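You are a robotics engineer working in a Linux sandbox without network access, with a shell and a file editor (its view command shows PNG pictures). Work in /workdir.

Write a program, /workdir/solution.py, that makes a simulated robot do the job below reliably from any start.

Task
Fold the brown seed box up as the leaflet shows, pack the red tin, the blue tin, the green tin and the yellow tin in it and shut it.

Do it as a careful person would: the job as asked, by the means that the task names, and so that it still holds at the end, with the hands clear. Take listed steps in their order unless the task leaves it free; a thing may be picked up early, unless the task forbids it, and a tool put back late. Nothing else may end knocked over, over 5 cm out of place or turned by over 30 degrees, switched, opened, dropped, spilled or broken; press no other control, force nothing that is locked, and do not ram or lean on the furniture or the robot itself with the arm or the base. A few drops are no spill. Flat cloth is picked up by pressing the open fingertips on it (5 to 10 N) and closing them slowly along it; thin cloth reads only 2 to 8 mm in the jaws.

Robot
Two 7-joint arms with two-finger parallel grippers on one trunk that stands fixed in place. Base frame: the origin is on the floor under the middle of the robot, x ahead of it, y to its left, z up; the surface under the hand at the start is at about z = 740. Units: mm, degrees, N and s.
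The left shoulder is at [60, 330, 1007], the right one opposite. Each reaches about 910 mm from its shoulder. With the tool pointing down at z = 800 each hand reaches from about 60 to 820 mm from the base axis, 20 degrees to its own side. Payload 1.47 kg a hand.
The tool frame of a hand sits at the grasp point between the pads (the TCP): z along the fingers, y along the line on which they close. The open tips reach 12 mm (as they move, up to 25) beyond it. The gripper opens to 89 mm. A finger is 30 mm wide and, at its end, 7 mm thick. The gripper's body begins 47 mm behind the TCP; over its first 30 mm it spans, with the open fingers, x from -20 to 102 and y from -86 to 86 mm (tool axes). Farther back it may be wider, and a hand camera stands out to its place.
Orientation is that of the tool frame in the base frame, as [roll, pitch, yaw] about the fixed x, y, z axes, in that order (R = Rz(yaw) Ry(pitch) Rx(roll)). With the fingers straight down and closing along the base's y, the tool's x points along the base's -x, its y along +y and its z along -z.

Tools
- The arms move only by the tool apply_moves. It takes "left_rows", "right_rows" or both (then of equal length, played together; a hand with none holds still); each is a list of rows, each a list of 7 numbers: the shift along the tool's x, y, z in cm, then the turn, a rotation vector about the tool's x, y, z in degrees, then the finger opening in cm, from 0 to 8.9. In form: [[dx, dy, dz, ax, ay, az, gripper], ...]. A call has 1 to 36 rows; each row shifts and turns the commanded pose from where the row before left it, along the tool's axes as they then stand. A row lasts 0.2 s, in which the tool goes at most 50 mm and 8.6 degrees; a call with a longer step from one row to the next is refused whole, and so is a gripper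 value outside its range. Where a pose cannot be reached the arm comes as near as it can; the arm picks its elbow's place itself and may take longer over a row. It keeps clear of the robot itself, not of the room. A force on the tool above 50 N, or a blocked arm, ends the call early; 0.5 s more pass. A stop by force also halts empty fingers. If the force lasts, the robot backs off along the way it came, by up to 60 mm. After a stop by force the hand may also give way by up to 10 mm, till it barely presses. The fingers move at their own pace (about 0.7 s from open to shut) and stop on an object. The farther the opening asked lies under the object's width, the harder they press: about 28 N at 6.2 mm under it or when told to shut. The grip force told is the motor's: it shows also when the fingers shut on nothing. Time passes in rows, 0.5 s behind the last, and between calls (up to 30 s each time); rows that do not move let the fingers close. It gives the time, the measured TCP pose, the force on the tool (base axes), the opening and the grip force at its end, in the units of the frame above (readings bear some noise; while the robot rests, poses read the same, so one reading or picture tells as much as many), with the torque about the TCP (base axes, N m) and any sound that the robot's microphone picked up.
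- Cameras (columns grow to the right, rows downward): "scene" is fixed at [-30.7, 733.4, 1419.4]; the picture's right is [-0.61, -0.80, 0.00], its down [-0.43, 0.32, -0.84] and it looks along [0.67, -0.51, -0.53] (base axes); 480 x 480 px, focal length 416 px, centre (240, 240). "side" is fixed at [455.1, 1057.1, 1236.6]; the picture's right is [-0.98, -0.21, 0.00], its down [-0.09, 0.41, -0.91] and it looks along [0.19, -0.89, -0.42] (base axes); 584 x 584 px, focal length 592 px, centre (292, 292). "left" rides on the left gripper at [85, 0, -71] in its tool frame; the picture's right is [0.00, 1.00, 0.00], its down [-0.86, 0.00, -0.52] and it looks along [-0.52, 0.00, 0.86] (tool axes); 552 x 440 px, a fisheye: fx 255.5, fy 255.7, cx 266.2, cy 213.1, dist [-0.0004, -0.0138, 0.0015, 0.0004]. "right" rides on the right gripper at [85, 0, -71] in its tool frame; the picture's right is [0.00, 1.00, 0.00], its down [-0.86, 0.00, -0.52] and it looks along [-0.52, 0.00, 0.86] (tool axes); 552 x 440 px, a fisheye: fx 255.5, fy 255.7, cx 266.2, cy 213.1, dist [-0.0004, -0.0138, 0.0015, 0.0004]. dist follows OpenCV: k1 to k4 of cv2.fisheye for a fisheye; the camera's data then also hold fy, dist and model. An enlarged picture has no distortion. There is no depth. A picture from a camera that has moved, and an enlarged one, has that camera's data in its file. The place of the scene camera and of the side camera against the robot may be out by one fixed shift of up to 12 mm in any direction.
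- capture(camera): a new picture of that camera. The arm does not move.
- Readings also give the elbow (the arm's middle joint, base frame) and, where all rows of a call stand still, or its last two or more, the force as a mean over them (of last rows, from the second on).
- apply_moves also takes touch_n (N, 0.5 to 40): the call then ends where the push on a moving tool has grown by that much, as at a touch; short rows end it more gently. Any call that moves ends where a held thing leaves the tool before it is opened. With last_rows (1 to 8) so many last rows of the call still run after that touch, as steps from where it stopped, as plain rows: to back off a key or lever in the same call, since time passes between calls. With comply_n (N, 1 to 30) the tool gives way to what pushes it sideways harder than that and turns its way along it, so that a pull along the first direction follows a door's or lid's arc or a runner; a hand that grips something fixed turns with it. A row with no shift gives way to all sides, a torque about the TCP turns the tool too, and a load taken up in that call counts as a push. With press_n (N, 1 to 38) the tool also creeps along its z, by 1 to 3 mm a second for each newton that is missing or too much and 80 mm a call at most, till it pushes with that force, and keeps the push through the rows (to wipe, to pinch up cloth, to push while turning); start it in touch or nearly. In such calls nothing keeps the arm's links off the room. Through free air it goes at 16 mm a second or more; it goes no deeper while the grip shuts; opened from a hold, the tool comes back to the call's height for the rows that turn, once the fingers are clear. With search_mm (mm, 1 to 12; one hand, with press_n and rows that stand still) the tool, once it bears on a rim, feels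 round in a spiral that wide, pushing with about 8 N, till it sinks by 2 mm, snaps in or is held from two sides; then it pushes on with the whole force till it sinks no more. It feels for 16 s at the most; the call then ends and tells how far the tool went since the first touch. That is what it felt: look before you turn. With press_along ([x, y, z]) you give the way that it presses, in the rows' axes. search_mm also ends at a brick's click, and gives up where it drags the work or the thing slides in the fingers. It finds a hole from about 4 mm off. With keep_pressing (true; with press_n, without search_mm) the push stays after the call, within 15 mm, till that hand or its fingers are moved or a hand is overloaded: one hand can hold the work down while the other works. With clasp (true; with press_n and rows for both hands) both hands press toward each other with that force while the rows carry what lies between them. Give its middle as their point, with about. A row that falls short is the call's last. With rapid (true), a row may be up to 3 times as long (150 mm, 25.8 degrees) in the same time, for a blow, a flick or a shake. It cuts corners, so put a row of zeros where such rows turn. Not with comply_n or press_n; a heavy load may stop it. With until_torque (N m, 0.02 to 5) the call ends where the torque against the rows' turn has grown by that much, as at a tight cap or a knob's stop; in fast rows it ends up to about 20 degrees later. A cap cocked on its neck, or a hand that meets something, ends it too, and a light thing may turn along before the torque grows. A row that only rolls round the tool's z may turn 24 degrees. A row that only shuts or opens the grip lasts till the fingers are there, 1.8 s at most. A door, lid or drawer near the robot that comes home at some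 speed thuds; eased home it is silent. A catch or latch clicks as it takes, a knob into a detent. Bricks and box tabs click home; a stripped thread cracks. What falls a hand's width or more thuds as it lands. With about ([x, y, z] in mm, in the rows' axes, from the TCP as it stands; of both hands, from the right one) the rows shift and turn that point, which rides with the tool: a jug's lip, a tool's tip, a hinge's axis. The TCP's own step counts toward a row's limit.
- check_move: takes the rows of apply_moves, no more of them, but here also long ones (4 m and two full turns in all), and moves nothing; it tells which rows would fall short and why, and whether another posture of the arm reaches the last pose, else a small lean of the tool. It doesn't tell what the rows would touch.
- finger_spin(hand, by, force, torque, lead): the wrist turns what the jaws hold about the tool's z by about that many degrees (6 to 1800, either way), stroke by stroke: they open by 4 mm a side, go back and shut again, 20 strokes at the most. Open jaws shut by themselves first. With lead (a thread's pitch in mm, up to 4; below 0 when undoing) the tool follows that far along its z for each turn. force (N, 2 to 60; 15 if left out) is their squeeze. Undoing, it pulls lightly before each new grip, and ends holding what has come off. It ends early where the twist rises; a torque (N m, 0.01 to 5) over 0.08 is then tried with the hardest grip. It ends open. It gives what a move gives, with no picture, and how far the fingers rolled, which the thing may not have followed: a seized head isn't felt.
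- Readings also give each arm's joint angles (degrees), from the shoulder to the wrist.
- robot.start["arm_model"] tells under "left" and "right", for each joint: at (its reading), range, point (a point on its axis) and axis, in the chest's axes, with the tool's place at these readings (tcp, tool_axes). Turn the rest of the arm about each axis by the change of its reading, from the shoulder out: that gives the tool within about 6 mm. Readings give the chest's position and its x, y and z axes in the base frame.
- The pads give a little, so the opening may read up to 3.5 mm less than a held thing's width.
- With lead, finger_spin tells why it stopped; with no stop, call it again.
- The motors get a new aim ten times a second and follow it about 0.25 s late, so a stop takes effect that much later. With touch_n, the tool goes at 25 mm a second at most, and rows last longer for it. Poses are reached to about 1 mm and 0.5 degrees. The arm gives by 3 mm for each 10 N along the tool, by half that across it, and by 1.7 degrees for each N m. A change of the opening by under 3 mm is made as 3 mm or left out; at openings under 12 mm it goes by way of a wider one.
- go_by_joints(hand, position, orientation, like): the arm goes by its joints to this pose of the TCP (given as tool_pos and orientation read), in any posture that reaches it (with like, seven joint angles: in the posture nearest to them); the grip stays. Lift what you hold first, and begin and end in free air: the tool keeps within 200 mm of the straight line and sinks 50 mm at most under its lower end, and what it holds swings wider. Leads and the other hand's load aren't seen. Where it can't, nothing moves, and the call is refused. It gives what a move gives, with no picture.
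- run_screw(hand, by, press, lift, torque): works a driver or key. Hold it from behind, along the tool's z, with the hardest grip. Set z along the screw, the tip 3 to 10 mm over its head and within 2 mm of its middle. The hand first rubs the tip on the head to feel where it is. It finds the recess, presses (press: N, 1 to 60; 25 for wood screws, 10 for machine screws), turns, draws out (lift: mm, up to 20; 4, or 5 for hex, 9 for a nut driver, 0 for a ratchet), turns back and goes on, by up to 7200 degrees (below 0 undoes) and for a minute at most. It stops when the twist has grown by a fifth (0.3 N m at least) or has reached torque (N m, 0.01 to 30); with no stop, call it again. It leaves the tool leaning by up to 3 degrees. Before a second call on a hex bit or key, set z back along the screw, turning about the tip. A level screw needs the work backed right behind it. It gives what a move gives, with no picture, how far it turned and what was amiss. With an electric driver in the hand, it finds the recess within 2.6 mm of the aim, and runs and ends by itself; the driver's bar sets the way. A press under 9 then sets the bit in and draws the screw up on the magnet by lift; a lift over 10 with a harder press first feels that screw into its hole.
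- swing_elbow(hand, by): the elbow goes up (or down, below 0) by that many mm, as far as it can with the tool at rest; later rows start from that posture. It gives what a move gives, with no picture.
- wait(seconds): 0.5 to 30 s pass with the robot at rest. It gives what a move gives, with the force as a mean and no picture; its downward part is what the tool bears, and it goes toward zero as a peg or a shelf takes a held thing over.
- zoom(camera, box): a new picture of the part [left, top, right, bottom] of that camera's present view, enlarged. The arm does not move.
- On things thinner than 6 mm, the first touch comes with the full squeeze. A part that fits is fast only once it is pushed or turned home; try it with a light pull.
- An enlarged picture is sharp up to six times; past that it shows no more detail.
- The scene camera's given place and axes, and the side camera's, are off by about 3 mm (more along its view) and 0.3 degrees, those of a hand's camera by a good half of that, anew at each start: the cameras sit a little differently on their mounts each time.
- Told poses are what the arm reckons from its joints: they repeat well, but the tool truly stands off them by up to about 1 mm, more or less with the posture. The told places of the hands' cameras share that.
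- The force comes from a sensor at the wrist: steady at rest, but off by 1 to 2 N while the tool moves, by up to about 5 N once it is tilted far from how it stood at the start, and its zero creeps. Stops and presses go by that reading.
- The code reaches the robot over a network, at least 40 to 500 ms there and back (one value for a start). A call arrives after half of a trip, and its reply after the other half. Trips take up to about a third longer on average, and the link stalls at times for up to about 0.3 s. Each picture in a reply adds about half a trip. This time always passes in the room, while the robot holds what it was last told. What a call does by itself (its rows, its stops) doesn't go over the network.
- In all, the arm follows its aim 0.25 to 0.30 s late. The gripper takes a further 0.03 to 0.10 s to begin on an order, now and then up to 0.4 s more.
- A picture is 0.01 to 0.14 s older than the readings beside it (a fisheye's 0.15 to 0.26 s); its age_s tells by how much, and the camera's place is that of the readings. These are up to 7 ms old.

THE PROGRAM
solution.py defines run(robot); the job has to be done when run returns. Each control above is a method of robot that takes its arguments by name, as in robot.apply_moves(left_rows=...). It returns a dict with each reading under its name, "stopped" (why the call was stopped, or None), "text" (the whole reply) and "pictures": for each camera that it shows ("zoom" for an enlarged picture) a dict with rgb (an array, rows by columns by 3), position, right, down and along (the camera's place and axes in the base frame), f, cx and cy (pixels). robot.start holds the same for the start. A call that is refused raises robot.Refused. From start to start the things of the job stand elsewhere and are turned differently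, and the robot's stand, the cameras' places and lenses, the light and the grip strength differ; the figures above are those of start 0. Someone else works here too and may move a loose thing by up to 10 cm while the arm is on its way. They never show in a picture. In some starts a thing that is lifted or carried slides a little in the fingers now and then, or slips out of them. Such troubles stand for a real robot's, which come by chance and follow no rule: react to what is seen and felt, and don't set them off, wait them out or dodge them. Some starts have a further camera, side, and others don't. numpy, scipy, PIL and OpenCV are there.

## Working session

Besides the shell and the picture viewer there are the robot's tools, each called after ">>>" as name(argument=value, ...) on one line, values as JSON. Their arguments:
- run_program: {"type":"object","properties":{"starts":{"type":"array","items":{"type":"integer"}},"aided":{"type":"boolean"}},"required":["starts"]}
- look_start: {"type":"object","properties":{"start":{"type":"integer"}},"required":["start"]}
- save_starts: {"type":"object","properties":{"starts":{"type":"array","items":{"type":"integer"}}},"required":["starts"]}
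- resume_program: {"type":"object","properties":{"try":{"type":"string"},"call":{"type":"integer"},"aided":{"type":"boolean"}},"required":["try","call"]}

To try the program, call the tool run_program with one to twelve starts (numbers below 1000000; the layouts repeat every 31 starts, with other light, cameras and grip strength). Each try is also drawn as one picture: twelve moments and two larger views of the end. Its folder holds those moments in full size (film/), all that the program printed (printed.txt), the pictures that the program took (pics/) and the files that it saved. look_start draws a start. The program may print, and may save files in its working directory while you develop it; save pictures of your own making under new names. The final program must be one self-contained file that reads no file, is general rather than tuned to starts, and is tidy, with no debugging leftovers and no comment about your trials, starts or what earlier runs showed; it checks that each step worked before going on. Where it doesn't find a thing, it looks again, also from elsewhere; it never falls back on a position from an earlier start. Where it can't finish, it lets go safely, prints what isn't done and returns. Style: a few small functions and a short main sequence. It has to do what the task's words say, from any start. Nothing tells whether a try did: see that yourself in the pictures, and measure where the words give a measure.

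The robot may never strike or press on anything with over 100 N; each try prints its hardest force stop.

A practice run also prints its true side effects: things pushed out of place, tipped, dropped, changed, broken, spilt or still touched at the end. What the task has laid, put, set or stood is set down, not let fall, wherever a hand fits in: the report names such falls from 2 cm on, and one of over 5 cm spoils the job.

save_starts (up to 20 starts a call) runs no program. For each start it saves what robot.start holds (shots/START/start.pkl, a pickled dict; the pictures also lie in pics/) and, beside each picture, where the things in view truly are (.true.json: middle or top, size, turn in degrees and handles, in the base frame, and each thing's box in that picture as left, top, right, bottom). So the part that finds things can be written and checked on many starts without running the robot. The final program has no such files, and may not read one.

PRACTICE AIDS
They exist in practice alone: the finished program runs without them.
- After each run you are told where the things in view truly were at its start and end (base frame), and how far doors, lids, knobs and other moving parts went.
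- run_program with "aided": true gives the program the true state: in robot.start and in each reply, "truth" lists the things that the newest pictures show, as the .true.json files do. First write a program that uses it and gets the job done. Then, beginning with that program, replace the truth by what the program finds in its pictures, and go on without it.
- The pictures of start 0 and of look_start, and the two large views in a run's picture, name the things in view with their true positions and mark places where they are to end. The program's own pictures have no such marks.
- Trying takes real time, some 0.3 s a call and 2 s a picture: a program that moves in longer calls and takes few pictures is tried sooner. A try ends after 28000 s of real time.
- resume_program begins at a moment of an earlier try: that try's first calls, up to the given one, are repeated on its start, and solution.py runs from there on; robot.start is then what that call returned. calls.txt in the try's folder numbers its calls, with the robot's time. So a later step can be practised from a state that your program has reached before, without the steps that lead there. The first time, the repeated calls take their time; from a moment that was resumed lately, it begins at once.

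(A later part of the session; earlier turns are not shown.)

```bash
cd /workdir; cat dev/lib0.py; cat dev/st1.py
```

```text
import numpy as np, pickle, time
from scipy.spatial.transform import Rotation as Rot
HANDS=('left','right')
def unit(v):
    v=np.asarray(v,float); return v/np.linalg.norm(v)
def frame(p=(0,0,0),R=None):
    T=np.eye(4); T[:3,3]=p
    if R is not None: T[:3,:3]=R
    return T
def turn(axis,deg,about=(0,0,0)):
    R=Rot.from_rotvec(unit(axis)*np.radians(deg)).as_matrix(); a=np.asarray(about,float)
    return frame(a-R@a,R)
def aim(z,x):
    z=unit(z); y=unit(np.cross(z,x)); return np.column_stack([np.cross(y,z),y,z])
def at(p,R,tool=(0,0,0)):
    return frame(np.asarray(p,float)-R@np.asarray(tool,float),R)
def blend(A,B,s):
    rv=Rot.from_matrix(A[:3,:3].T@B[:3,:3]).as_rotvec()
    return frame(A[:3,3]+(B[:3,3]-A[:3,3])*s,A[:3,:3]@Rot.from_rotvec(rv*s).as_matrix())
def gap(A,B):
    return np.linalg.norm(A[:3,3]-B[:3,3]),np.degrees(Rot.from_matrix(A[:3,:3].T@B[:3,:3]).magnitude())
NEUTRAL={'left':-30,'right':40}
DOWN=np.diag([1.,-1,-1])
def join(h,swing,twist):
    return Rot.from_rotvec(swing).as_matrix()@turn([0,0,1],twist+NEUTRAL[h])[:3,:3]@DOWN
def split(h,T):
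    z=T[:3,2]; ax=np.cross([0,0,-1],z); n=np.linalg.norm(ax)
    swing=ax/max(n,1e-9)*np.arctan2(n,-z[2])
    x=Rot.from_rotvec(-swing).apply(T[:3,0])
    return swing,(np.degrees(np.arctan2(x[1],x[0]))-NEUTRAL[h]+180)%360-180
SHORT={'front wall':'FW','wall top':'WT','inner wall':'IW','left front ear':'LFE','right front ear':'RFE','left back ear':'LBE','right back ear':'RBE','left side':'LS','right side':'RS','back wall':'BW','lid':'LID','lid flap':'FL','left lid wing':'LW','right lid wing':'RW'}
class Rig:
    def __init__(s,robot):
        s.robot=robot; s.last=robot.start; s.B=np.eye(4); s.held=set()
        s.cmd={h:s.pose(h) for h in HANDS}; s.grip={h:min(89,s.last[h+'_width']) for h in HANDS}
    def pose(s,h):
        return frame(s.last[h+'_tool_pos'],Rot.from_euler('xyz',s.last[h+'_orientation'],degrees=True).as_matrix())
    def force(s,h): return np.array(s.last[h+'_wrist_force'])
    def move(s,paths,step=40,spin=8,**opt):
        paths={**{h:[None] for h in s.held},**paths}
        paths={h:[(w if isinstance(w,tuple) else (w,None)) for w in (p if isinstance(p,list) else [p])] for h,p in paths.items()}
        n=max(len(p) for p in paths.values()); seq={h:[] for h in paths}; cur={h:(s.cmd[h],s.grip[h]) for h in paths}
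        for i in range(n):
            nxt={}
            for h,p in paths.items():
                T,g=p[min(i,len(p)-1)]; nxt[h]=(cur[h][0] if T is None else T,cur[h][1] if g is None else g)
            k=max(1,*[int(np.ceil(max(d/step,a/spin)-1e-6)) for d,a in (gap(cur[h][0],nxt[h][0]) for h in paths)])
            for h in paths: seq[h]+=[(blend(cur[h][0],nxt[h][0],(j+1)/k),nxt[h][1]) for j in range(k)]
            cur=nxt
        N=len(next(iter(seq.values())))
        for a in range(0,N,36):
            args={}
            for h in paths:
                rows=[]
                for T,g in seq[h][a:a+36]:
                    D=np.linalg.inv(s.cmd[h])@T
                    rows.append([*map(float,D[:3,3]/10),*map(float,Rot.from_matrix(D[:3,:3]).as_rotvec(degrees=True)),float(g)/10])
                    s.cmd[h],s.grip[h]=T,g
                args[h+'_rows']=rows
            s.last=s.robot.apply_moves(**args,**opt)
            if s.last['stopped'] or 'press_n' in opt or 'comply_n' in opt:
                for h in paths: s.cmd[h]=s.pose(h)
            if s.last['stopped'] and 'as was asked' not in s.last['stopped']: raise RuntimeError(s.last['stopped'])
            if s.last['stopped']: return s.last['stopped']
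            extra=[e[:150] for e in s.last['text'].split('\n') if not e.startswith(('time','left_','right_','chest')) and 'stops so far' not in e and 'joints allow' not in e]
            if extra: print('   >>',extra)
            for h in paths:
                d,a=gap(s.cmd[h],s.pose(h))
                if d>24 or a>6: print(s.last['text']); raise RuntimeError(f'short {h} {d} {a}')
    def travel(s,goals,**kw):
        paths={}
        for h,w in goals.items():
            T,g=w if isinstance(w,tuple) else (w,None)
            (s0,t0),(s1,t1)=split(h,s.cmd[h]),split(h,T)
            paths[h]=[(frame(s.cmd[h][:3,3]*(1-u)+T[:3,3]*u,join(h,s0+(s1-s0)*u,t0+(t1-t0)*u)),g) for u in np.linspace(0,1,5)[1:]]
        return s.move(paths,**kw)
    def say(s,tag,hands=HANDS):
        o=f"{tag} t={s.last['time']:.0f}"
        for h in hands:
            P=np.linalg.inv(s.B)@s.pose(h); C=np.linalg.inv(s.B)@s.cmd[h]
            o+=f" {h[0]}:p{P[:3,3].round(1)} e{(P[:3,3]-C[:3,3]).round(1)} F{(s.B[:3,:3].T@s.force(h)).round(1)} w{s.last[h+'_width']}"
        if s.last['stopped']: o+=' STOP '+str(s.last['stopped'])[:70]
        now=dict(e.split('=') if '=' in e else ('box',e[3:]) for e in tr(s.last).replace(', ',',').split()); old=s.__dict__.setdefault('seen',{})
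        print(o,' '.join(f'{k}={v}' for k,v in now.items() if old.get(k)!=v)); old.update(now)
def tr(r):
    o=[]
    for t in r.get('truth',[]):
        if t['name']=='brown seed box': o.append(f"box{[int(v) for v in t['centre']]},{t['yaw']:.0f},{t['tilt']}")
        elif 'now' in t and abs(t['now'])>0.5: o.append(f"{SHORT[t['name'][15:]]}={t['now']:.0f}")
    return ' '.join(o)
def true_box(r):
    t=[t for t in r['truth'] if t['name']=='brown seed box'][0]
    return frame([t['centre'][0],t['centre'][1],740])@turn([0,0,1],t['yaw'])
np.set_printoptions(suppress=True,linewidth=200)
def project(pic,P):
    d=np.asarray(P,float)-pic['position']
    x,y,z=d@pic['right'],d@pic['down'],d@pic['along']
    if pic.get('model')=='fisheye':
        r=np.hypot(x,y)+1e-9; th=np.arctan2(r,z); k=pic['dist']
        s=th*(1+k[0]*th**2+k[1]*th**4+k[2]*th**6+k[3]*th**8)/r
    else: s=1/np.maximum(z,1e-6)
    return np.stack([pic['cx']+pic['f']*x*s-0.5,pic['cy']+pic.get('fy',pic['f'])*y*s-0.5],-1)
def ang(r,n): return ([t['now'] for t in r['truth'] if t['name']=='brown seed box '+n]+[None])[0]
TIP=24.2
def tipz(w): return np.interp(w,[0,10,20,30,45,60,75,89],[24.2,24.9,25.1,24.9,23.3,21,17,12.1])
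def lean(d,deg):
    """hand leaning toward horizontal direction d, camera on that side"""
    d=unit([d[0],d[1],0]); return aim(-d*np.sin(np.radians(deg))-[0,0,np.cos(np.radians(deg))],d)
def tilt(tx,ty,x):
    """hand leaning tx deg toward +x, ty deg toward +y; camera toward x"""
    return aim([-np.tan(np.radians(tx)),-np.tan(np.radians(ty)),-1],[x[0],x[1],0])
def hold(g,h,p,R,pt=(15,0,TIP),f=20,w=0):
    B=g.B
    g.travel({h:(B@at([p[0],p[1],70],R,pt),w)})
    g.move({h:[B@at([p[0],p[1],12],R,pt),None,None]},step=25); F0=g.force(h)
    g.move({h:[B@at([p[0],p[1],-1],R,pt),None,None]},step=4)
    for want in (0.6*f,f,f):
        d=np.clip((g.force(h)-F0-[0,0,want])*[.3,.3,.55],-6,6)
        g.move({h:[frame(d)@g.cmd[h],None,None]},step=3); g.say('hold',[h])
    g.held.add(h); g.B=true_box(g.last)
def up(g,h,d=70): g.held.discard(h); g.move({h:frame([0,0,d])@g.cmd[h]},step=25); g.say('up',[h]); g.cmd[h]=g.pose(h)
def wait(g,t): g.last=g.robot.wait(seconds=t)
def snap(g,cam='side',p=(0,0,30),r=170):
    pic=CAMS[cam]; P=(g.B@[*p,1])[:3]; u,v=project(pic,P); half=r*pic['f']/((P-pic['position'])@pic['along']); n=pic['cx']*2
    u=np.clip(u,half,n-half); v=np.clip(v,half,n-half)
    r=g.robot.zoom(camera=cam,box=[int(u-half),int(v-half),int(u+half),int(v+half)]); g.last['truth']=r['truth']
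def side(g,h,sx,top=170):
    B=g.B; pt=[-15,0,TIP]
    def P(th,back=0,y=-58):
        R=lean([sx,0],np.interp(th,[110,160],[25,5]))
        a=np.radians(th); u=np.array([sx*np.cos(a),0,np.sin(a)]); n=np.array([sx*np.sin(a),0,-np.cos(a)])
        p=np.array([sx*81.5,y,1.5])+n*(1.5+back)+(u*40.7+10*R[:,2] if th<65 else u*32)
        return B@at(p,R,pt)
    out=B@frame([sx*14,0,0])@np.linalg.inv(B)@P(0)
    g.travel({h:(frame([0,0,80])@out,0)})
    g.move({h:out},step=25)
    g.move({h:[P(t) for t in np.arange(0,85,7)]+[P(60,3),P(60,3,-10)]+[P(t,0,-10) for t in np.arange(70,151,8)]},step=20); g.say('side',[h])
    for t in range(158,top+1,6): g.move({h:P(t,0,-10)}); g.say(f'side{t}',[h])
    wait(g,15); g.say('side',[h])
    g.move({h:[P(t,0,-10) for t in np.arange(150,70,-15)]+[P(75,10,-10)]}); g.say('free',[h])
def ear(g,h,sx,sy,top,a0=-50):
    B=g.B; R=tilt(sx*15,15 if sy<0 else 0,[sx,0]); r=36 if sy<0 else 33
    def P(ph,back=0,z=18):
        a=np.radians(ph); u=np.array([-sx*np.sin(a),sy*np.cos(a),0]); n=np.array([sx*np.cos(a),sy*np.sin(a),0])
        off=np.interp(ph,[30,80],[16,-18]); oy=np.interp(ph,[-20,20],[-8,8])+(3 if sy<0 else 0)
        return B@at(np.array([sx*(80+off),sy*(73.2+oy),z])+u*r+n*(1.5+back),R,[0,0,TIP])
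    g.travel({h:P(a0,12,65)})
    g.move({h:P(a0,12)},step=25)
    g.move({h:[P(t) for t in range(a0,top+1,10)]+[None]*2},step=15); g.say('ear',[h])
    g.move({h:[P(top-20),P(top-40),P(top-40,0,65)]},step=15); g.say('free',[h])
def front(g,h,top=90):
    B=g.B; R=lean([1,0],45)
    def P(th,x=62,back=0):
        a=np.radians(th); u=np.array([0,-np.cos(a),np.sin(a)]); n=np.array([0,-np.sin(a),-np.cos(a)])
        return B@at(np.array([x,-76.5-10,1.5-20])+u*np.interp(th,[0,60],[22,42])+n*(1.5+back),R,[-15,0,TIP])
    g.travel({h:(frame([0,0,100])@P(0,95),0)})
    g.move({h:[P(0,95,5),P(0,62,5)]},step=20)
    g.move({h:[P(t) for t in range(0,top+1,10)]},step=8); g.say('fw',[h])
    g.move({h:[P(t) for t in range(top,39,-10)]+[P(40,110,5),frame([0,0,110])@P(40,110,5)]},step=15); g.say('free',[h])
def roll(g,h):
    B=g.B
    def P(y,z,w=0,lam=25): return (B@at([0,y-76.5,z],tilt(0,-lam,[1,0]),[0,-w/2,tipz(w)]),w)
    def E(th): return P(-89*np.cos(np.radians(th))-9,1.5+89*np.sin(np.radians(th))-9,0,np.interp(th,[35,80],[0,20]))
    g.travel({h:P(-85,110,0,0)})
    g.move({h:[P(-85,42,0,0)]}); g.say('pre',[h]); g.cmd[h]=g.pose(h); g.move({h:[E(t) for t in range(30,86,5)]},step=15); g.say('up',[h])
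    for y,z in [(-5,78),(8,76),(17,71),(25,63),(30,54),(32,46),(32,38),(30,32)]:
        g.move({h:P(y,z)},step=5); g.say(f'over{y},{z}',[h])
    snap(g,p=(0,-40,30),r=130)
    g.move({h:[P(30,32,w) for w in range(12,45,4)]}); g.say('open',[h])
    snap(g,p=(0,-40,30),r=130)
    for f in range(30,91,15):
        c,s=np.cos(np.radians(f)),np.sin(np.radians(f)); lam=25*(1-f/90); y=7+27*c+1.5*s
        g.move({h:[P(y-3*c,44.5-30*s+1.5*c,(y+1.5)/np.cos(np.radians(lam)),lam)]*2},step=5); g.say(f'f{f}',[h])
        if f==45: snap(g,p=(0,-40,30),r=130)
    g.move({h:[(None,3)]*3}); g.say('squeeze',[h]); snap(g,p=(0,-40,30),r=130)
    g.move({h:[(None,35)]*3}); g.say('open',[h]); snap(g,p=(0,-40,30),r=130)
def begin(robot):
    global CAMS
    import sys,os; sys.stdout=open('log.txt','w',buffering=1)
    CAMS=pickle.load(open('/workdir/shots/18/start.pkl','rb'))['pictures']
    g=Rig(robot); g.B=true_box(g.last)
    g.held={h for h in HANDS if g.force(h)[2]>10}
    return g
def sync(g,h):
    d,a=gap(g.cmd[h],g.pose(h))
    if d>1.5 or a>1: print('   sync',h,round(d,1),round(a,1)); g.cmd[h]=g.pose(h)
def carry(g,h,sx,goal,cam,y=30):
    B=g.B; G=at([sx*81.5,y,10],tilt(0,0,cam),[0,0,TIP]); U=frame([0,0,55])
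    g.travel({h:(U@B@G,30)}); sync(g,h)
    g.move({h:[B@G,(None,0),None,None]},step=15); g.say('grip',[h])
    C=frame([0,110,0]); Ci=np.linalg.inv(C); a0=np.degrees(np.arctan2(B[1,0],B[0,0])); a1=goal[2]
    E=frame([goal[0],goal[1],740])@turn([0,0,1],a1); p0,p1=(B@C)[:3,3],(E@C)[:3,3]
    g.move({h:[U@frame(p0+(p1-p0)*u)@turn([0,0,1],a0+(a1-a0)*u)@Ci@G for u in np.linspace(0,1,13)]},step=15); g.say('carried',[h]); snap(g,r=260)
    g.move({h:[E@G,None]},step=10); g.say('down',[h])
    g.move({h:[(None,30),None,U@E@G]},step=20); g.say('left',[h]); g.B=true_box(g.last)
def wing(g,h,sx,top=180):
    B=g.B; pt=[-15,0,TIP]
    def P(th,back=0,y=236):
        R=lean([sx,0],np.interp(th,[110,160],[25,0]))
        a=np.radians(th); u=np.array([sx*np.cos(a),0,np.sin(a)]); n=np.array([sx*np.sin(a),0,-np.cos(a)])
        p=np.array([sx*77,y,1.5])+n*(1.5+back)+(u*33.3+9*R[:,2] if th<65 else u*25)
        return B@at(p,R,pt)
    out=B@frame([sx*14,0,0])@np.linalg.inv(B)@P(0)
    g.travel({h:(frame([0,0,80])@out,0)}); sync(g,h)
    g.move({h:out},step=25)
    g.move({h:[P(t) for t in np.arange(0,64,7)]+[P(30,2),P(30,2,190)]+[P(t,0,190) for t in np.linspace(40,top,8)]+[None]},step=20); g.say('wing',[h])
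    g.move({h:[P(t,0,190) for t in (80,66)]+[P(66,20,190)]}); g.say('free',[h])
def byjoints(g,h,T,like):
    g.last=g.robot.go_by_joints(hand=h,position=[float(v) for v in T[:3,3]],orientation=[float(v) for v in Rot.from_matrix(T[:3,:3]).as_euler('xyz',degrees=True)],like=like)
    g.cmd[h]=g.pose(h); print(h,g.last[h+'_joint angles'])
def flap(g,h,top=185):
    B=g.B
    def un(th):
        a=np.radians(th); return np.array([0,np.cos(a),np.sin(a)]),np.array([0,np.sin(a),-np.cos(a)])
    def P(th,x=-50,back=0):
        u,n=un(th); return B@at(np.array([x,262.6+8,1.5-15])+u*np.interp(th,[0,60],[20,32])+n*(1.5+back),lean([-1,0],45),[-15,0,TIP])
    def Q(th,back=0):
        u,n=un(th); return B@at(np.array([-5,262.6+7,1.5])+u*27+n*(1.5+back),lean([-1,0],30),[15,0,TIP])
    g.travel({h:(frame([0,0,70])@P(0,-85),0)}); sync(g,h)
    g.move({h:[P(0,-85,5),P(0,-50,5)]},step=20); g.say('under',[h])
    g.move({h:[P(t) for t in range(0,81,10)]},step=8); g.say('flap')
    g.move({h:[P(40,-50,3),B@frame([0,15,0])@np.linalg.inv(B)@P(40,-50,3)]},step=8); g.say('flap')
    V=lambda y,z: B@at([-5,262.6+7+y,z],lean([-1,0],30),[15,0,TIP])
    g.move({h:[V(42,0),V(30,2),V(24,8),V(14,16)]},step=8); g.say('flap')
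    g.move({h:[Q(t) for t in range(90,151,10)]},step=8); g.say('flap')
    g.move({h:Q(top)})
    wait(g,10); g.say('flap',[h])
    g.move({h:[Q(t) for t in np.arange(150,70,-15)]+[Q(75,10)]}); g.say('free',[h])

def back(g,h,top=92):
    B=g.B
    def P(th,x=-66,back=0):
        a=np.radians(th); u=np.array([0,np.cos(a),np.sin(a)]); n=np.array([0,np.sin(a),-np.cos(a)])
        return B@at(np.array([x,76.5+7,1.5-12.5])+u*160+n*(1.5+back),lean([-1,0],45),[-15,0,TIP])
    g.travel({h:(frame([0,0,80])@P(0,-112),0)}); sync(g,h)
    g.move({h:[P(0,-112,12),P(0,-66,12)]},step=20); g.say('under',[h])
    for a in (30,60,top):
        g.move({h:[P(t) for t in np.linspace(a-30,a,4)]},step=15); g.say('back')
    snap(g,p=(0,60,70),r=180); wait(g,5)
    g.move({h:[P(t) for t in range(top,39,-10)]+[P(36,-66,8),P(36,-125,8)]},step=20); g.say('free',[h])
def tins(g,h):
    B=g.B; spots=[(34,-25),(34,28),(-34,-25),(-34,28)]
    for p,q in zip([(543,-95),(573,-174),(622,-66),(651,-144)],spots):
        R=tilt(-20,0,[1,0]); pt=[0,0,20]
        g.travel({h:(at([*p,830],R,pt),68)}); sync(g,h)
        g.move({h:[at([*p,761],R,pt),(None,41),None,None,None]},step=20); g.say('grip',[h])
        g.move({h:[at([*p,830],R,pt),None,None]},step=20); g.say('lift',[h])
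        R=tilt(0,20,[0,-1])
        g.travel({h:B@at([*q,90],R,pt)})
        g.move({h:[B@at([*q,18],R,pt),None,None]},step=20); g.say('set',[h])
        g.move({h:[(None,54),None,B@at([*q,90],R,pt)]},step=20)

def ready(g,h):
    if h=='right': byjoints(g,h,at([440,-100,930],tilt(0,-10,[1,-.3])),[20,15,15,125,0,50,50])
    else: byjoints(g,h,at([460,400,930],tilt(0,5,[1,.3])),[0,0,0,130,0,55,20])

def shut(g,h,hh):
    B=g.B; R=tilt(-20,0,[1,0])
    def P(bw,lid,r=125,back=0):
        a,b=np.radians(bw),np.radians(bw+lid); u=np.array([0,np.cos(b),np.sin(b)]); n=np.array([0,np.sin(b),-np.cos(b)])
        p=np.array([0,76.5+7,1.5])+43.1*np.array([0,np.cos(a),np.sin(a)])+n*(1.5+back)+(u*144.5-[0,0,22] if bw+lid<90 else u*r)
        return B@at(p,R,[-15,0,TIP])
    return P

def vee(g,sx,bw,lid,x,w=0,s=115,back=0):
    """x: place of the finger that bears on the lid"""
    a,b,c=np.radians([bw,bw+lid,max(bw+lid,128)]); u=np.array([0,np.cos(b),np.sin(b)]); n=np.array([0,np.sin(b),-np.cos(b)])
    R=aim(-np.array([sx*1.15*-np.cos(c),0,1]),[0,np.cos(c),np.sin(c)])
    p=np.array([sx*x,76.5,1.5])+43.1*np.array([0,np.cos(a),np.sin(a)])+u*s+n*(1.5+back)
    side=np.sign(R[:,1]@[0,np.sin(c),-np.cos(c)])
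    return (g.B@at(p,R,[14,side*w/2,tipz(w)-1]),w)
```

```bash
cd /workdir; cat dev/e_vee.py; echo ------; cat dev/e_tuck.py; echo -----; sed -n '/^def run/,$p' runs/041_start18/solution.py; echo ----; sed -n '/^def run/,$p' runs/042_start18/solution.py
```

```text
def run(robot):
    g=begin(robot); h='right'; B=g.B
    SX={'left':1,'right':-1}
    def both(*ps,**kw): g.move({h:[vee(g,SX[h],*p) for p in ps]+[None] for h in HANDS},**kw)
    def S(): snap(g,'side',p=(0,0,60),r=130)
    T,w=vee(g,1,90,38,135,33,115,8)
    g.move({'left':frame([10,125,0])@g.cmd['left']}); g.travel({'left':(T,w)}); sync(g,'left')
    g.move({'left':vee(g,1,90,38,70,33,115,8)},step=15)
    both((90,38,70,33),step=15); g.say('both'); S()
    for x in (62,56,52): both((90,38,x,33),step=4); g.say(f'in{x}')
    S()
    for t in (45,52,58,64): both((90,t,52,33),step=6); g.say(f'lid{t}')
    S()
    both((90,64,70,33),(90,64,110,33,115,30),step=6); g.say('off'); wait(g,5); S(); g.say('off')
------
def run(robot):
    g=begin(robot); h='right'; B=g.B
    def S(): snap(g,'side',p=(0,0,50),r=130)
    P0=shut(g,h,'left')
    def P(t,back=0): return B@frame([-15,0,0])@np.linalg.inv(B)@P0(90,t,110,back)
    R=tilt(20,-10,[0,-1])
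    def K(y,z=53,x=20): return (B@at([x,y,z],R,[-15,0,TIP]),0)
    g.travel({'left':K(-105,70,130),h:(P(62,40),0)}); sync(g,'left'); sync(g,h)
    g.move({'left':K(-95),h:P(62,5)},step=15)
    g.move({h:P(70)},step=6); g.say('lid70')
    g.move({'left':K(-63.5)},step=6); g.say('tuck'); S()
    for t in (75,80): g.move({h:P(t)},step=6); g.say(f'lid{t}')
    S()
    g.move({'left':K(-95)},step=10)
    for t in (85,88,90,91.5): g.move({h:[P(t),None]},step=6); g.say(f'lid{t}',[h])
    g.move({h:P(90,60),'left':K(-100,90,150)},step=15); S(); g.say('off',[h])
    for i in range(6): wait(g,30); g.say('later',[h])
    S()
-----
def run(robot):
    g=begin(robot); h='right'
    ready(g,'right')
    hold(g,'left',[10,0],lean([1,-.3],20))
    ear(g,'right',-1,1,170,60); up(g,'left',70)
    g.travel({'left':g.B@at([90,90,90],lean([1,0],20),[0,0,TIP])})
    hold(g,'right',[-10,0],lean([-1,0],20),f=14)
    ear(g,'left',1,1,170,60); up(g,'right',70)
    g.travel({'left':g.B@at([135,236,90],lean([1,0],25),[0,0,TIP])})
    hold(g,'right',[5,180],lean([-1,0],25))
    wing(g,'left',1,120); up(g,'left',50); up(g,'right',60)
    g.travel({'right':g.B@at([-135,236,70],lean([-1,0],25),[0,0,TIP])})
    hold(g,'left',[-5,180],lean([.6,-.8],25))
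    wing(g,'right',-1,125); up(g,'right',50)
    flap(g,'right',155); up(g,'right',40)
    g.travel({'right':g.B@at([-140,240,80],lean([-1,0],45),[0,0,TIP])})
    up(g,'left',80); g.B=true_box(g.last)
    hold(g,'left',[0,-10],lean([1,-.3],20))
    back(g,'right'); up(g,'left',130); ready(g,'left')
    up(g,'right',80); ready(g,'right'); g.B=true_box(g.last)
    tins(g,'right'); up(g,'right',60); ready(g,'right')
    snap(g,p=(0,60,70),r=180); g.say('packed')
----
def run(robot):
    g=begin(robot); h='right'; B=g.B
    SX={'left':1,'right':-1}
    def both(*ps,**kw): g.move({h:[vee(g,SX[h],*p) for p in ps]+[None] for h in HANDS},**kw)
    def S(): snap(g,'scene',p=(0,20,70),r=110)
    P=shut(g,h,'left')
    g.travel({h:(frame([0,0,80])@P(35,0,back=10),0)}); sync(g,h)
    g.move({h:P(35,0,back=10)})
    R=tilt(20,-15,[0,-1])
    g.travel({'left':(B@at([35,-73,90],R,[-8,0,TIP]),0)}); sync(g,'left')
    for z in (47,40): g.move({'left':[B@at([35,-73,z],R,[-8,0,TIP]),None]},step=15)
    g.held.add('left')
    g.move({h:[P(t,0) for t in range(40,91,10)]+[P(90,t) for t in (10,20,30,35)]},step=15); g.say('swept')
    g.move({h:[vee(g,-1,90,36,10,0),vee(g,-1,90,36,70,0)]+[vee(g,-1,90,38,70,w) for w in (12,20,27,33)]},step=10); g.say('corner'); S()
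    up(g,'left',40); g.travel({'left':vee(g,1,90,38,130,33,115,20)}); sync(g,'left')
    both((90,38,70,33),step=15); g.say('both'); S(); print(g.last['left_joint angles'],g.last['right_joint angles'])
    for x in (62,56,52): both((90,38,x,33),step=4); g.say(f'in{x}')
    S()
    for t in (45,52,58,64): both((90,t,52,33),step=6); g.say(f'lid{t}')
    S()
```

```bash
cd /workdir; for r in 017 018 023 026 027 028 029 030 031; do echo "---- $r"; sed -n '/^def run/,$p' runs/${r}_start18/solution.py; done; cat dev/cam.py; cat dev/last.sh; cat dev/kin.py
```

```text
---- 017
def run(robot):
    global CAMS; CAMS=robot.start['pictures']
    import sys; sys.stdout=open('log.txt','w',buffering=1)
    g=Rig(robot); goal=frame([372,180,740])@turn([0,0,1],-90)
    R0=aim([0,0,-1],[1,0,0]); tip=[0,0,TIP]
    for i in range(3):
        B=true_box(g.last); d,a=gap(B,goal); print('gap',d,a)
        if d<5 and a<3: break
        P={'left':(B@[-102,97,0,1])[:3],'right':(B@[102,97,0,1])[:3]}
        g.travel({h:(at(P[h]+[0,0,40],R0,tip),0) for h in HANDS})
        g.move({h:at(P[h]+[0,0,6],R0,tip) for h in HANDS},step=15)
        g.move({h:at(P[h]+[0,0,-2],R0,tip) for h in HANDS},step=3)
        g.move({h:[blend(B,goal,u)@np.linalg.inv(B)@g.cmd[h] for u in np.linspace(0,1.0 if d>60 else 1.2,7)] for h in HANDS},step=15); g.say('drag')
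        g.move({h:frame([0,0,30])@g.cmd[h] for h in HANDS})
    g.B=true_box(g.last)
    g.travel({'left':g.B@at([-150,-50,80],lean([-1,0],25),tip),'right':g.B@at([100,0,80],lean([1,0],20),tip)})
    snap(g)
    hold(g,'right',[25,10],lean([1,0],20))
    side(g,'left',-1); snap(g)
    ear(g,'left',-1,-1,170); snap(g)
    ear(g,'left',-1,1,160); snap(g)
---- 018
def run(robot):
    g=begin(robot)
    ear(g,'left',-1,-1,180); snap(g)
    ear(g,'left',-1,1,170); snap(g)
---- 023
def run(robot):
    g=begin(robot)
    hold(g,'right',[25,0],lean([1,0],20))
    side(g,'left',-1)
    ear(g,'left',-1,-1,150)
    ear(g,'left',-1,1,160)
    g.travel({'left':g.B@at([-60,40,80],lean([-.6,.8],22),[0,0,TIP])})
    up(g,'right',50); g.travel({'right':g.B@at([135,-58,70],lean([1,0],25),[0,0,TIP])})
    hold(g,'left',[-20,25],lean([-.6,.8],25))
    side(g,'right',1)
    ear(g,'right',1,-1,150)
    ear(g,'right',1,1,160); snap(g)
    up(g,'right',30)
    front(g,'right')
    roll(g,'right')
---- 026
def run(robot):
    g=begin(robot)
    side(g,'left',-1)
    ear(g,'left',-1,1,150)
    ear(g,'left',-1,-1,130)
    g.travel({'left':g.B@at([-60,40,80],lean([-.6,.8],22),[0,0,TIP])})
    up(g,'right',62); g.travel({'right':g.B@at([135,-58,70],lean([1,0],25),[0,0,TIP])})
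    hold(g,'left',[-20,25],lean([-.6,.8],25))
    side(g,'right',1)
    ear(g,'right',1,1,150)
    ear(g,'right',1,-1,130); snap(g)
    up(g,'right',30); g.B=true_box(g.last)
    front(g,'right'); g.B=true_box(g.last)
    roll(g,'right')
---- 027
def run(robot):
    g=begin(robot); h='right'; B=g.B; g.held={'left'}
    def P(y,z,w=0,lam=25): return (B@at([0,y-76.5,z],tilt(0,-lam,[1,0]),[0,-w/2,tipz(w)]),w)
    g.move({h:[P(24,68),P(8,80),None,None]},step=5); g.say('lift',[h]); g.cmd[h]=g.pose(h)
    for y,z in [(8,72),(14,66),(20,58),(24,50),(26,44),(26,38),(25,32)]:
        g.move({h:P(y,z)},step=5); g.say(f'over{y},{z}',[h])
    snap(g,p=(0,-40,30),r=130)
    g.move({h:[P(27,32,w) for w in range(12,41,4)]}); g.say('open',[h])
    snap(g,p=(0,-40,30),r=130)
    for f in range(30,91,15):
        c,s=np.cos(np.radians(f)),np.sin(np.radians(f)); lam=25*(1-f/90); y=7+25*c+1.5*s
        g.move({h:[P(y-2*c,44.5-30*s+1.5*c,(y+1.5)/np.cos(np.radians(lam)),lam)]*2},step=5); g.say(f'f{f}',[h])
        if f==60: snap(g,p=(0,-40,30),r=130)
    g.move({h:[(None,3)]*3}); g.say('squeeze',[h]); snap(g,p=(0,-40,30),r=130)
    g.move({h:[(None,35)]*3}); g.say('open',[h]); snap(g,p=(0,-40,30),r=130)
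---- 028
def run(robot):
    g=begin(robot); h='right'; B=g.B; g.held={'left'}
    def P(y,z,w=0,lam=25): return (B@at([0,y-76.5,z],tilt(0,-lam,[1,0]),[0,-w/2,tipz(w)]),w)
    g.move({h:[P(8,78,w) for w in range(12,49,6)]}); g.say('open',[h])
    for y,z in [(15,72),(22,64),(27,56),(30,48),(31,41),(31,34)]:
        g.move({h:P(y,z,48)},step=5); g.say(f'over{y},{z}',[h])
    snap(g,p=(0,-40,30),r=130)
    for f in range(30,91,15):
        c,s=np.cos(np.radians(f)),np.sin(np.radians(f)); lam=min(25,35*(1-f/90)); y=7+27*c+1.5*s
        g.move({h:[P(y-2*c,44.5-32*s+1.5*c,(y+1.5)/np.cos(np.radians(lam)),lam)]*2},step=5); g.say(f'f{f}',[h])
        if f==60: snap(g,p=(0,-40,30),r=130)
    g.move({h:[(None,3)]*3}); g.say('squeeze',[h]); snap(g,p=(0,-40,30),r=130)
    g.move({h:[(None,35)]*3}); g.say('open',[h]); snap(g,p=(0,-40,30),r=130)
---- 029
def run(robot):
    g=begin(robot); h='right'; B=g.B; g.held={'left'}
    for i in range(5):
        g.move({h:[(frame([0,0,2])@g.cmd[h],3),None,None]}); g.say(f'lift{i}',[h])
        if g.last['right_width']<12: break
    g.move({h:[(None,3)]*3}); g.say('squeeze',[h]); snap(g,p=(0,-40,30),r=130)
    g.move({h:[(None,35)]*3}); g.say('open',[h]); snap(g,p=(0,-40,30),r=130)
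---- 030
def run(robot):
    g=begin(robot); h='right'; B=g.B; g.held={'left'}
    up(g,h,45); R=tilt(0,0,[1,0])
    g.move({h:[(None,0),None,B@at([0,-73,50],R,[0,0,TIP])]})
    for z in (43,39,35): g.move({h:B@at([0,-73,z],R,[0,0,TIP])},step=3); g.say(f'press{z}',[h])
    up(g,h,60); up(g,'left',75); g.B=true_box(g.last)
    g.travel({'right':at([380,-200,900],lean([0,-1],20))})
    carry(g,'left',1,(340+215,180,90),[0,-1])
    snap(g,p=(0,110,0),r=260)
    hold(g,'right',[-15,190],lean([-1,0],25))
    wing(g,'left',1); up(g,'left',40); up(g,'right',60)
    g.travel({'right':g.B@at([-135,236,70],lean([-1,0],25),[0,0,TIP])})
    hold(g,'left',[15,170],lean([.6,-.8],30))
    wing(g,'right',-1); up(g,'right',40)
    snap(g,p=(0,110,0),r=260)
---- 031
def run(robot):
    g=begin(robot); h='right'; B=g.B; g.held={'left'}
    up(g,h,30); g.travel({'right':at([380,-200,900],lean([0,-1],20))}); up(g,'left',75); g.B=true_box(g.last)
    carry(g,'left',1,(340+215,180,90),[0,-1])
    snap(g,p=(0,110,0),r=260)
    hold(g,'right',[-15,190],lean([-1,0],25))
    wing(g,'left',1); up(g,'left',40); up(g,'right',60)
    g.travel({'right':g.B@at([-135,236,70],lean([-1,0],25),[0,0,TIP])})
    hold(g,'left',[15,170],lean([.6,-.8],30))
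    wing(g,'right',-1); up(g,'right',40)
    snap(g,p=(0,110,0),r=260)
import numpy as np, json, cv2
from PIL import Image
def load(path):
    d=json.load(open(path[:-4]+'.json')); d={k:(np.array(v) if isinstance(v,list) else v) for k,v in d.items()}
    d['rgb']=np.array(Image.open(path).convert('RGB')); return d
def project(pic,P):
    d=np.asarray(P,float)-pic['position']
    x,y,z=d@pic['right'],d@pic['down'],d@pic['along']
    if pic.get('model')=='fisheye':
        r=np.hypot(x,y)+1e-9; th=np.arctan2(r,z); k=pic['dist']
        s=th*(1+k[0]*th**2+k[1]*th**4+k[2]*th**6+k[3]*th**8)/r
    else: s=1/np.maximum(z,1e-6)
    return np.stack([pic['cx']+pic['f']*x*s-0.5,pic['cy']+pic.get('fy',pic['f'])*y*s-0.5],-1)
def ortho(pic,T,xr,yr,res):
    X,Y=np.meshgrid(np.arange(xr[0],xr[1],res),np.arange(yr[1],yr[0],-res))
    P=T[:3,3]+X[...,None]*T[:3,0]+Y[...,None]*T[:3,1]
    uv=project(pic,P).astype(np.float32)
    return cv2.remap(pic['rgb'],uv[...,0],uv[...,1],cv2.INTER_CUBIC)
def grid(im,xr,yr,res,step=20):
    im=im.copy(); o=im.copy()
    for x in range(int(np.ceil(xr[0]/step))*step,int(xr[1]),step):
        u=int(round((x-xr[0])/res)); cv2.line(o,(u,0),(u,im.shape[0]),(0,255,255),1); cv2.putText(im,str(x),(u+2,12),0,0.4,(255,255,0));cv2.putText(o,str(x),(u+2,12),0,0.4,(255,255,0))
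    for y in range(int(np.ceil(yr[0]/step))*step,int(yr[1]),step):
        v=int(round((yr[1]-y)/res)); cv2.line(o,(0,v),(im.shape[1],v),(0,255,255),1); cv2.putText(im,str(y),(2,v-2),0,0.4,(255,255,0));cv2.putText(o,str(y),(2,v-2),0,0.4,(255,255,0))
    return cv2.addWeighted(im,0.75,o,0.25,0)
#!/bin/bash
# print log of last run, make sheet of its zooms
d=$(ls -d /workdir/runs/* | tail -1); echo $d; cat $d/log.txt | grep -v '^left_\|^right_\|^chest\|^hold\|joints allow' | sed 's/ w0.0//g; s/, 74[12]]/]/; s/  */ /g' | cut -c1-260; tail -1 $d/calls.txt
n=${1:-8}; ls $d/pics/*zoom.png >/dev/null 2>&1 && python3 /workdir/dev/sheet.py /workdir/view/a.png ${2:-4} ${3:-450} $(ls $d/pics/*zoom.png | tail -$n)
import pickle,numpy as np
from scipy.spatial.transform import Rotation as Rot
from scipy.optimize import least_squares
exec(open('/workdir/dev/lib0.py').read()); exec(open('/workdir/dev/st1.py').read())
S=pickle.load(open('/workdir/shots/18/start.pkl','rb')); M=S['arm_model']
def fk(h,q,all=False):
    m=M[h]; T=np.eye(4); P=[]
    for a,p,d in zip(m['axis'],m['point'],np.array(q)-m['at']):
        P.append((T@[*p,1])[:3]+[0,0,1007]); T=T@turn(a,d,p)
    R=frame([0,0,1007])@T@frame(m['tcp'],np.array(m['tool_axes']).T)
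    return (R,P) if all else R
Q0={'left':[38,-17,-14,116,-4,60,20],'right':[70,-22,-40,120,-15,60,30]}
def ik(h,T):
    def f(q):
        D=np.linalg.inv(T)@fk(h,q)
        return np.r_[D[:3,3],Rot.from_matrix(D[:3,:3]).as_rotvec(degrees=True)*3,(q-Q0[h])[:5]*[.002,.002,.002,.0,.01]]
    q0=np.array(Q0[h],float); tw=split(h,T)[1]; q0[6]=tw if h=='left' else -tw+20
    r=least_squares(f,q0); return r.x.round(),round(np.abs(r.fun[:6]).max(),1)
if __name__=='__main__':
    print(fk('right',[175.8, -44.5, -118.4, 117.4, -49.0, 26.6, 174.8]).round(2))
    for p in [(365,165,745),(330,60,745),(430,60,745),(480,165,745),(380,0,745)]:
      for az in(-90,-45,0,90):
        R=tilt(0,-25,[np.cos(np.radians(az)),np.sin(np.radians(az))]); print('R',p,az,ik('right',at(p,R,[0,0,TIP])))
    for p in [(365,195,745),(330,300,745),(430,300,745),(380,100,745)]:
      for az in(90,45,0,-90):
        R=tilt(0,25,[np.cos(np.radians(az)),np.sin(np.radians(az))]); print('L',p,az,ik('left',at(p,R,[0,0,TIP])))
```

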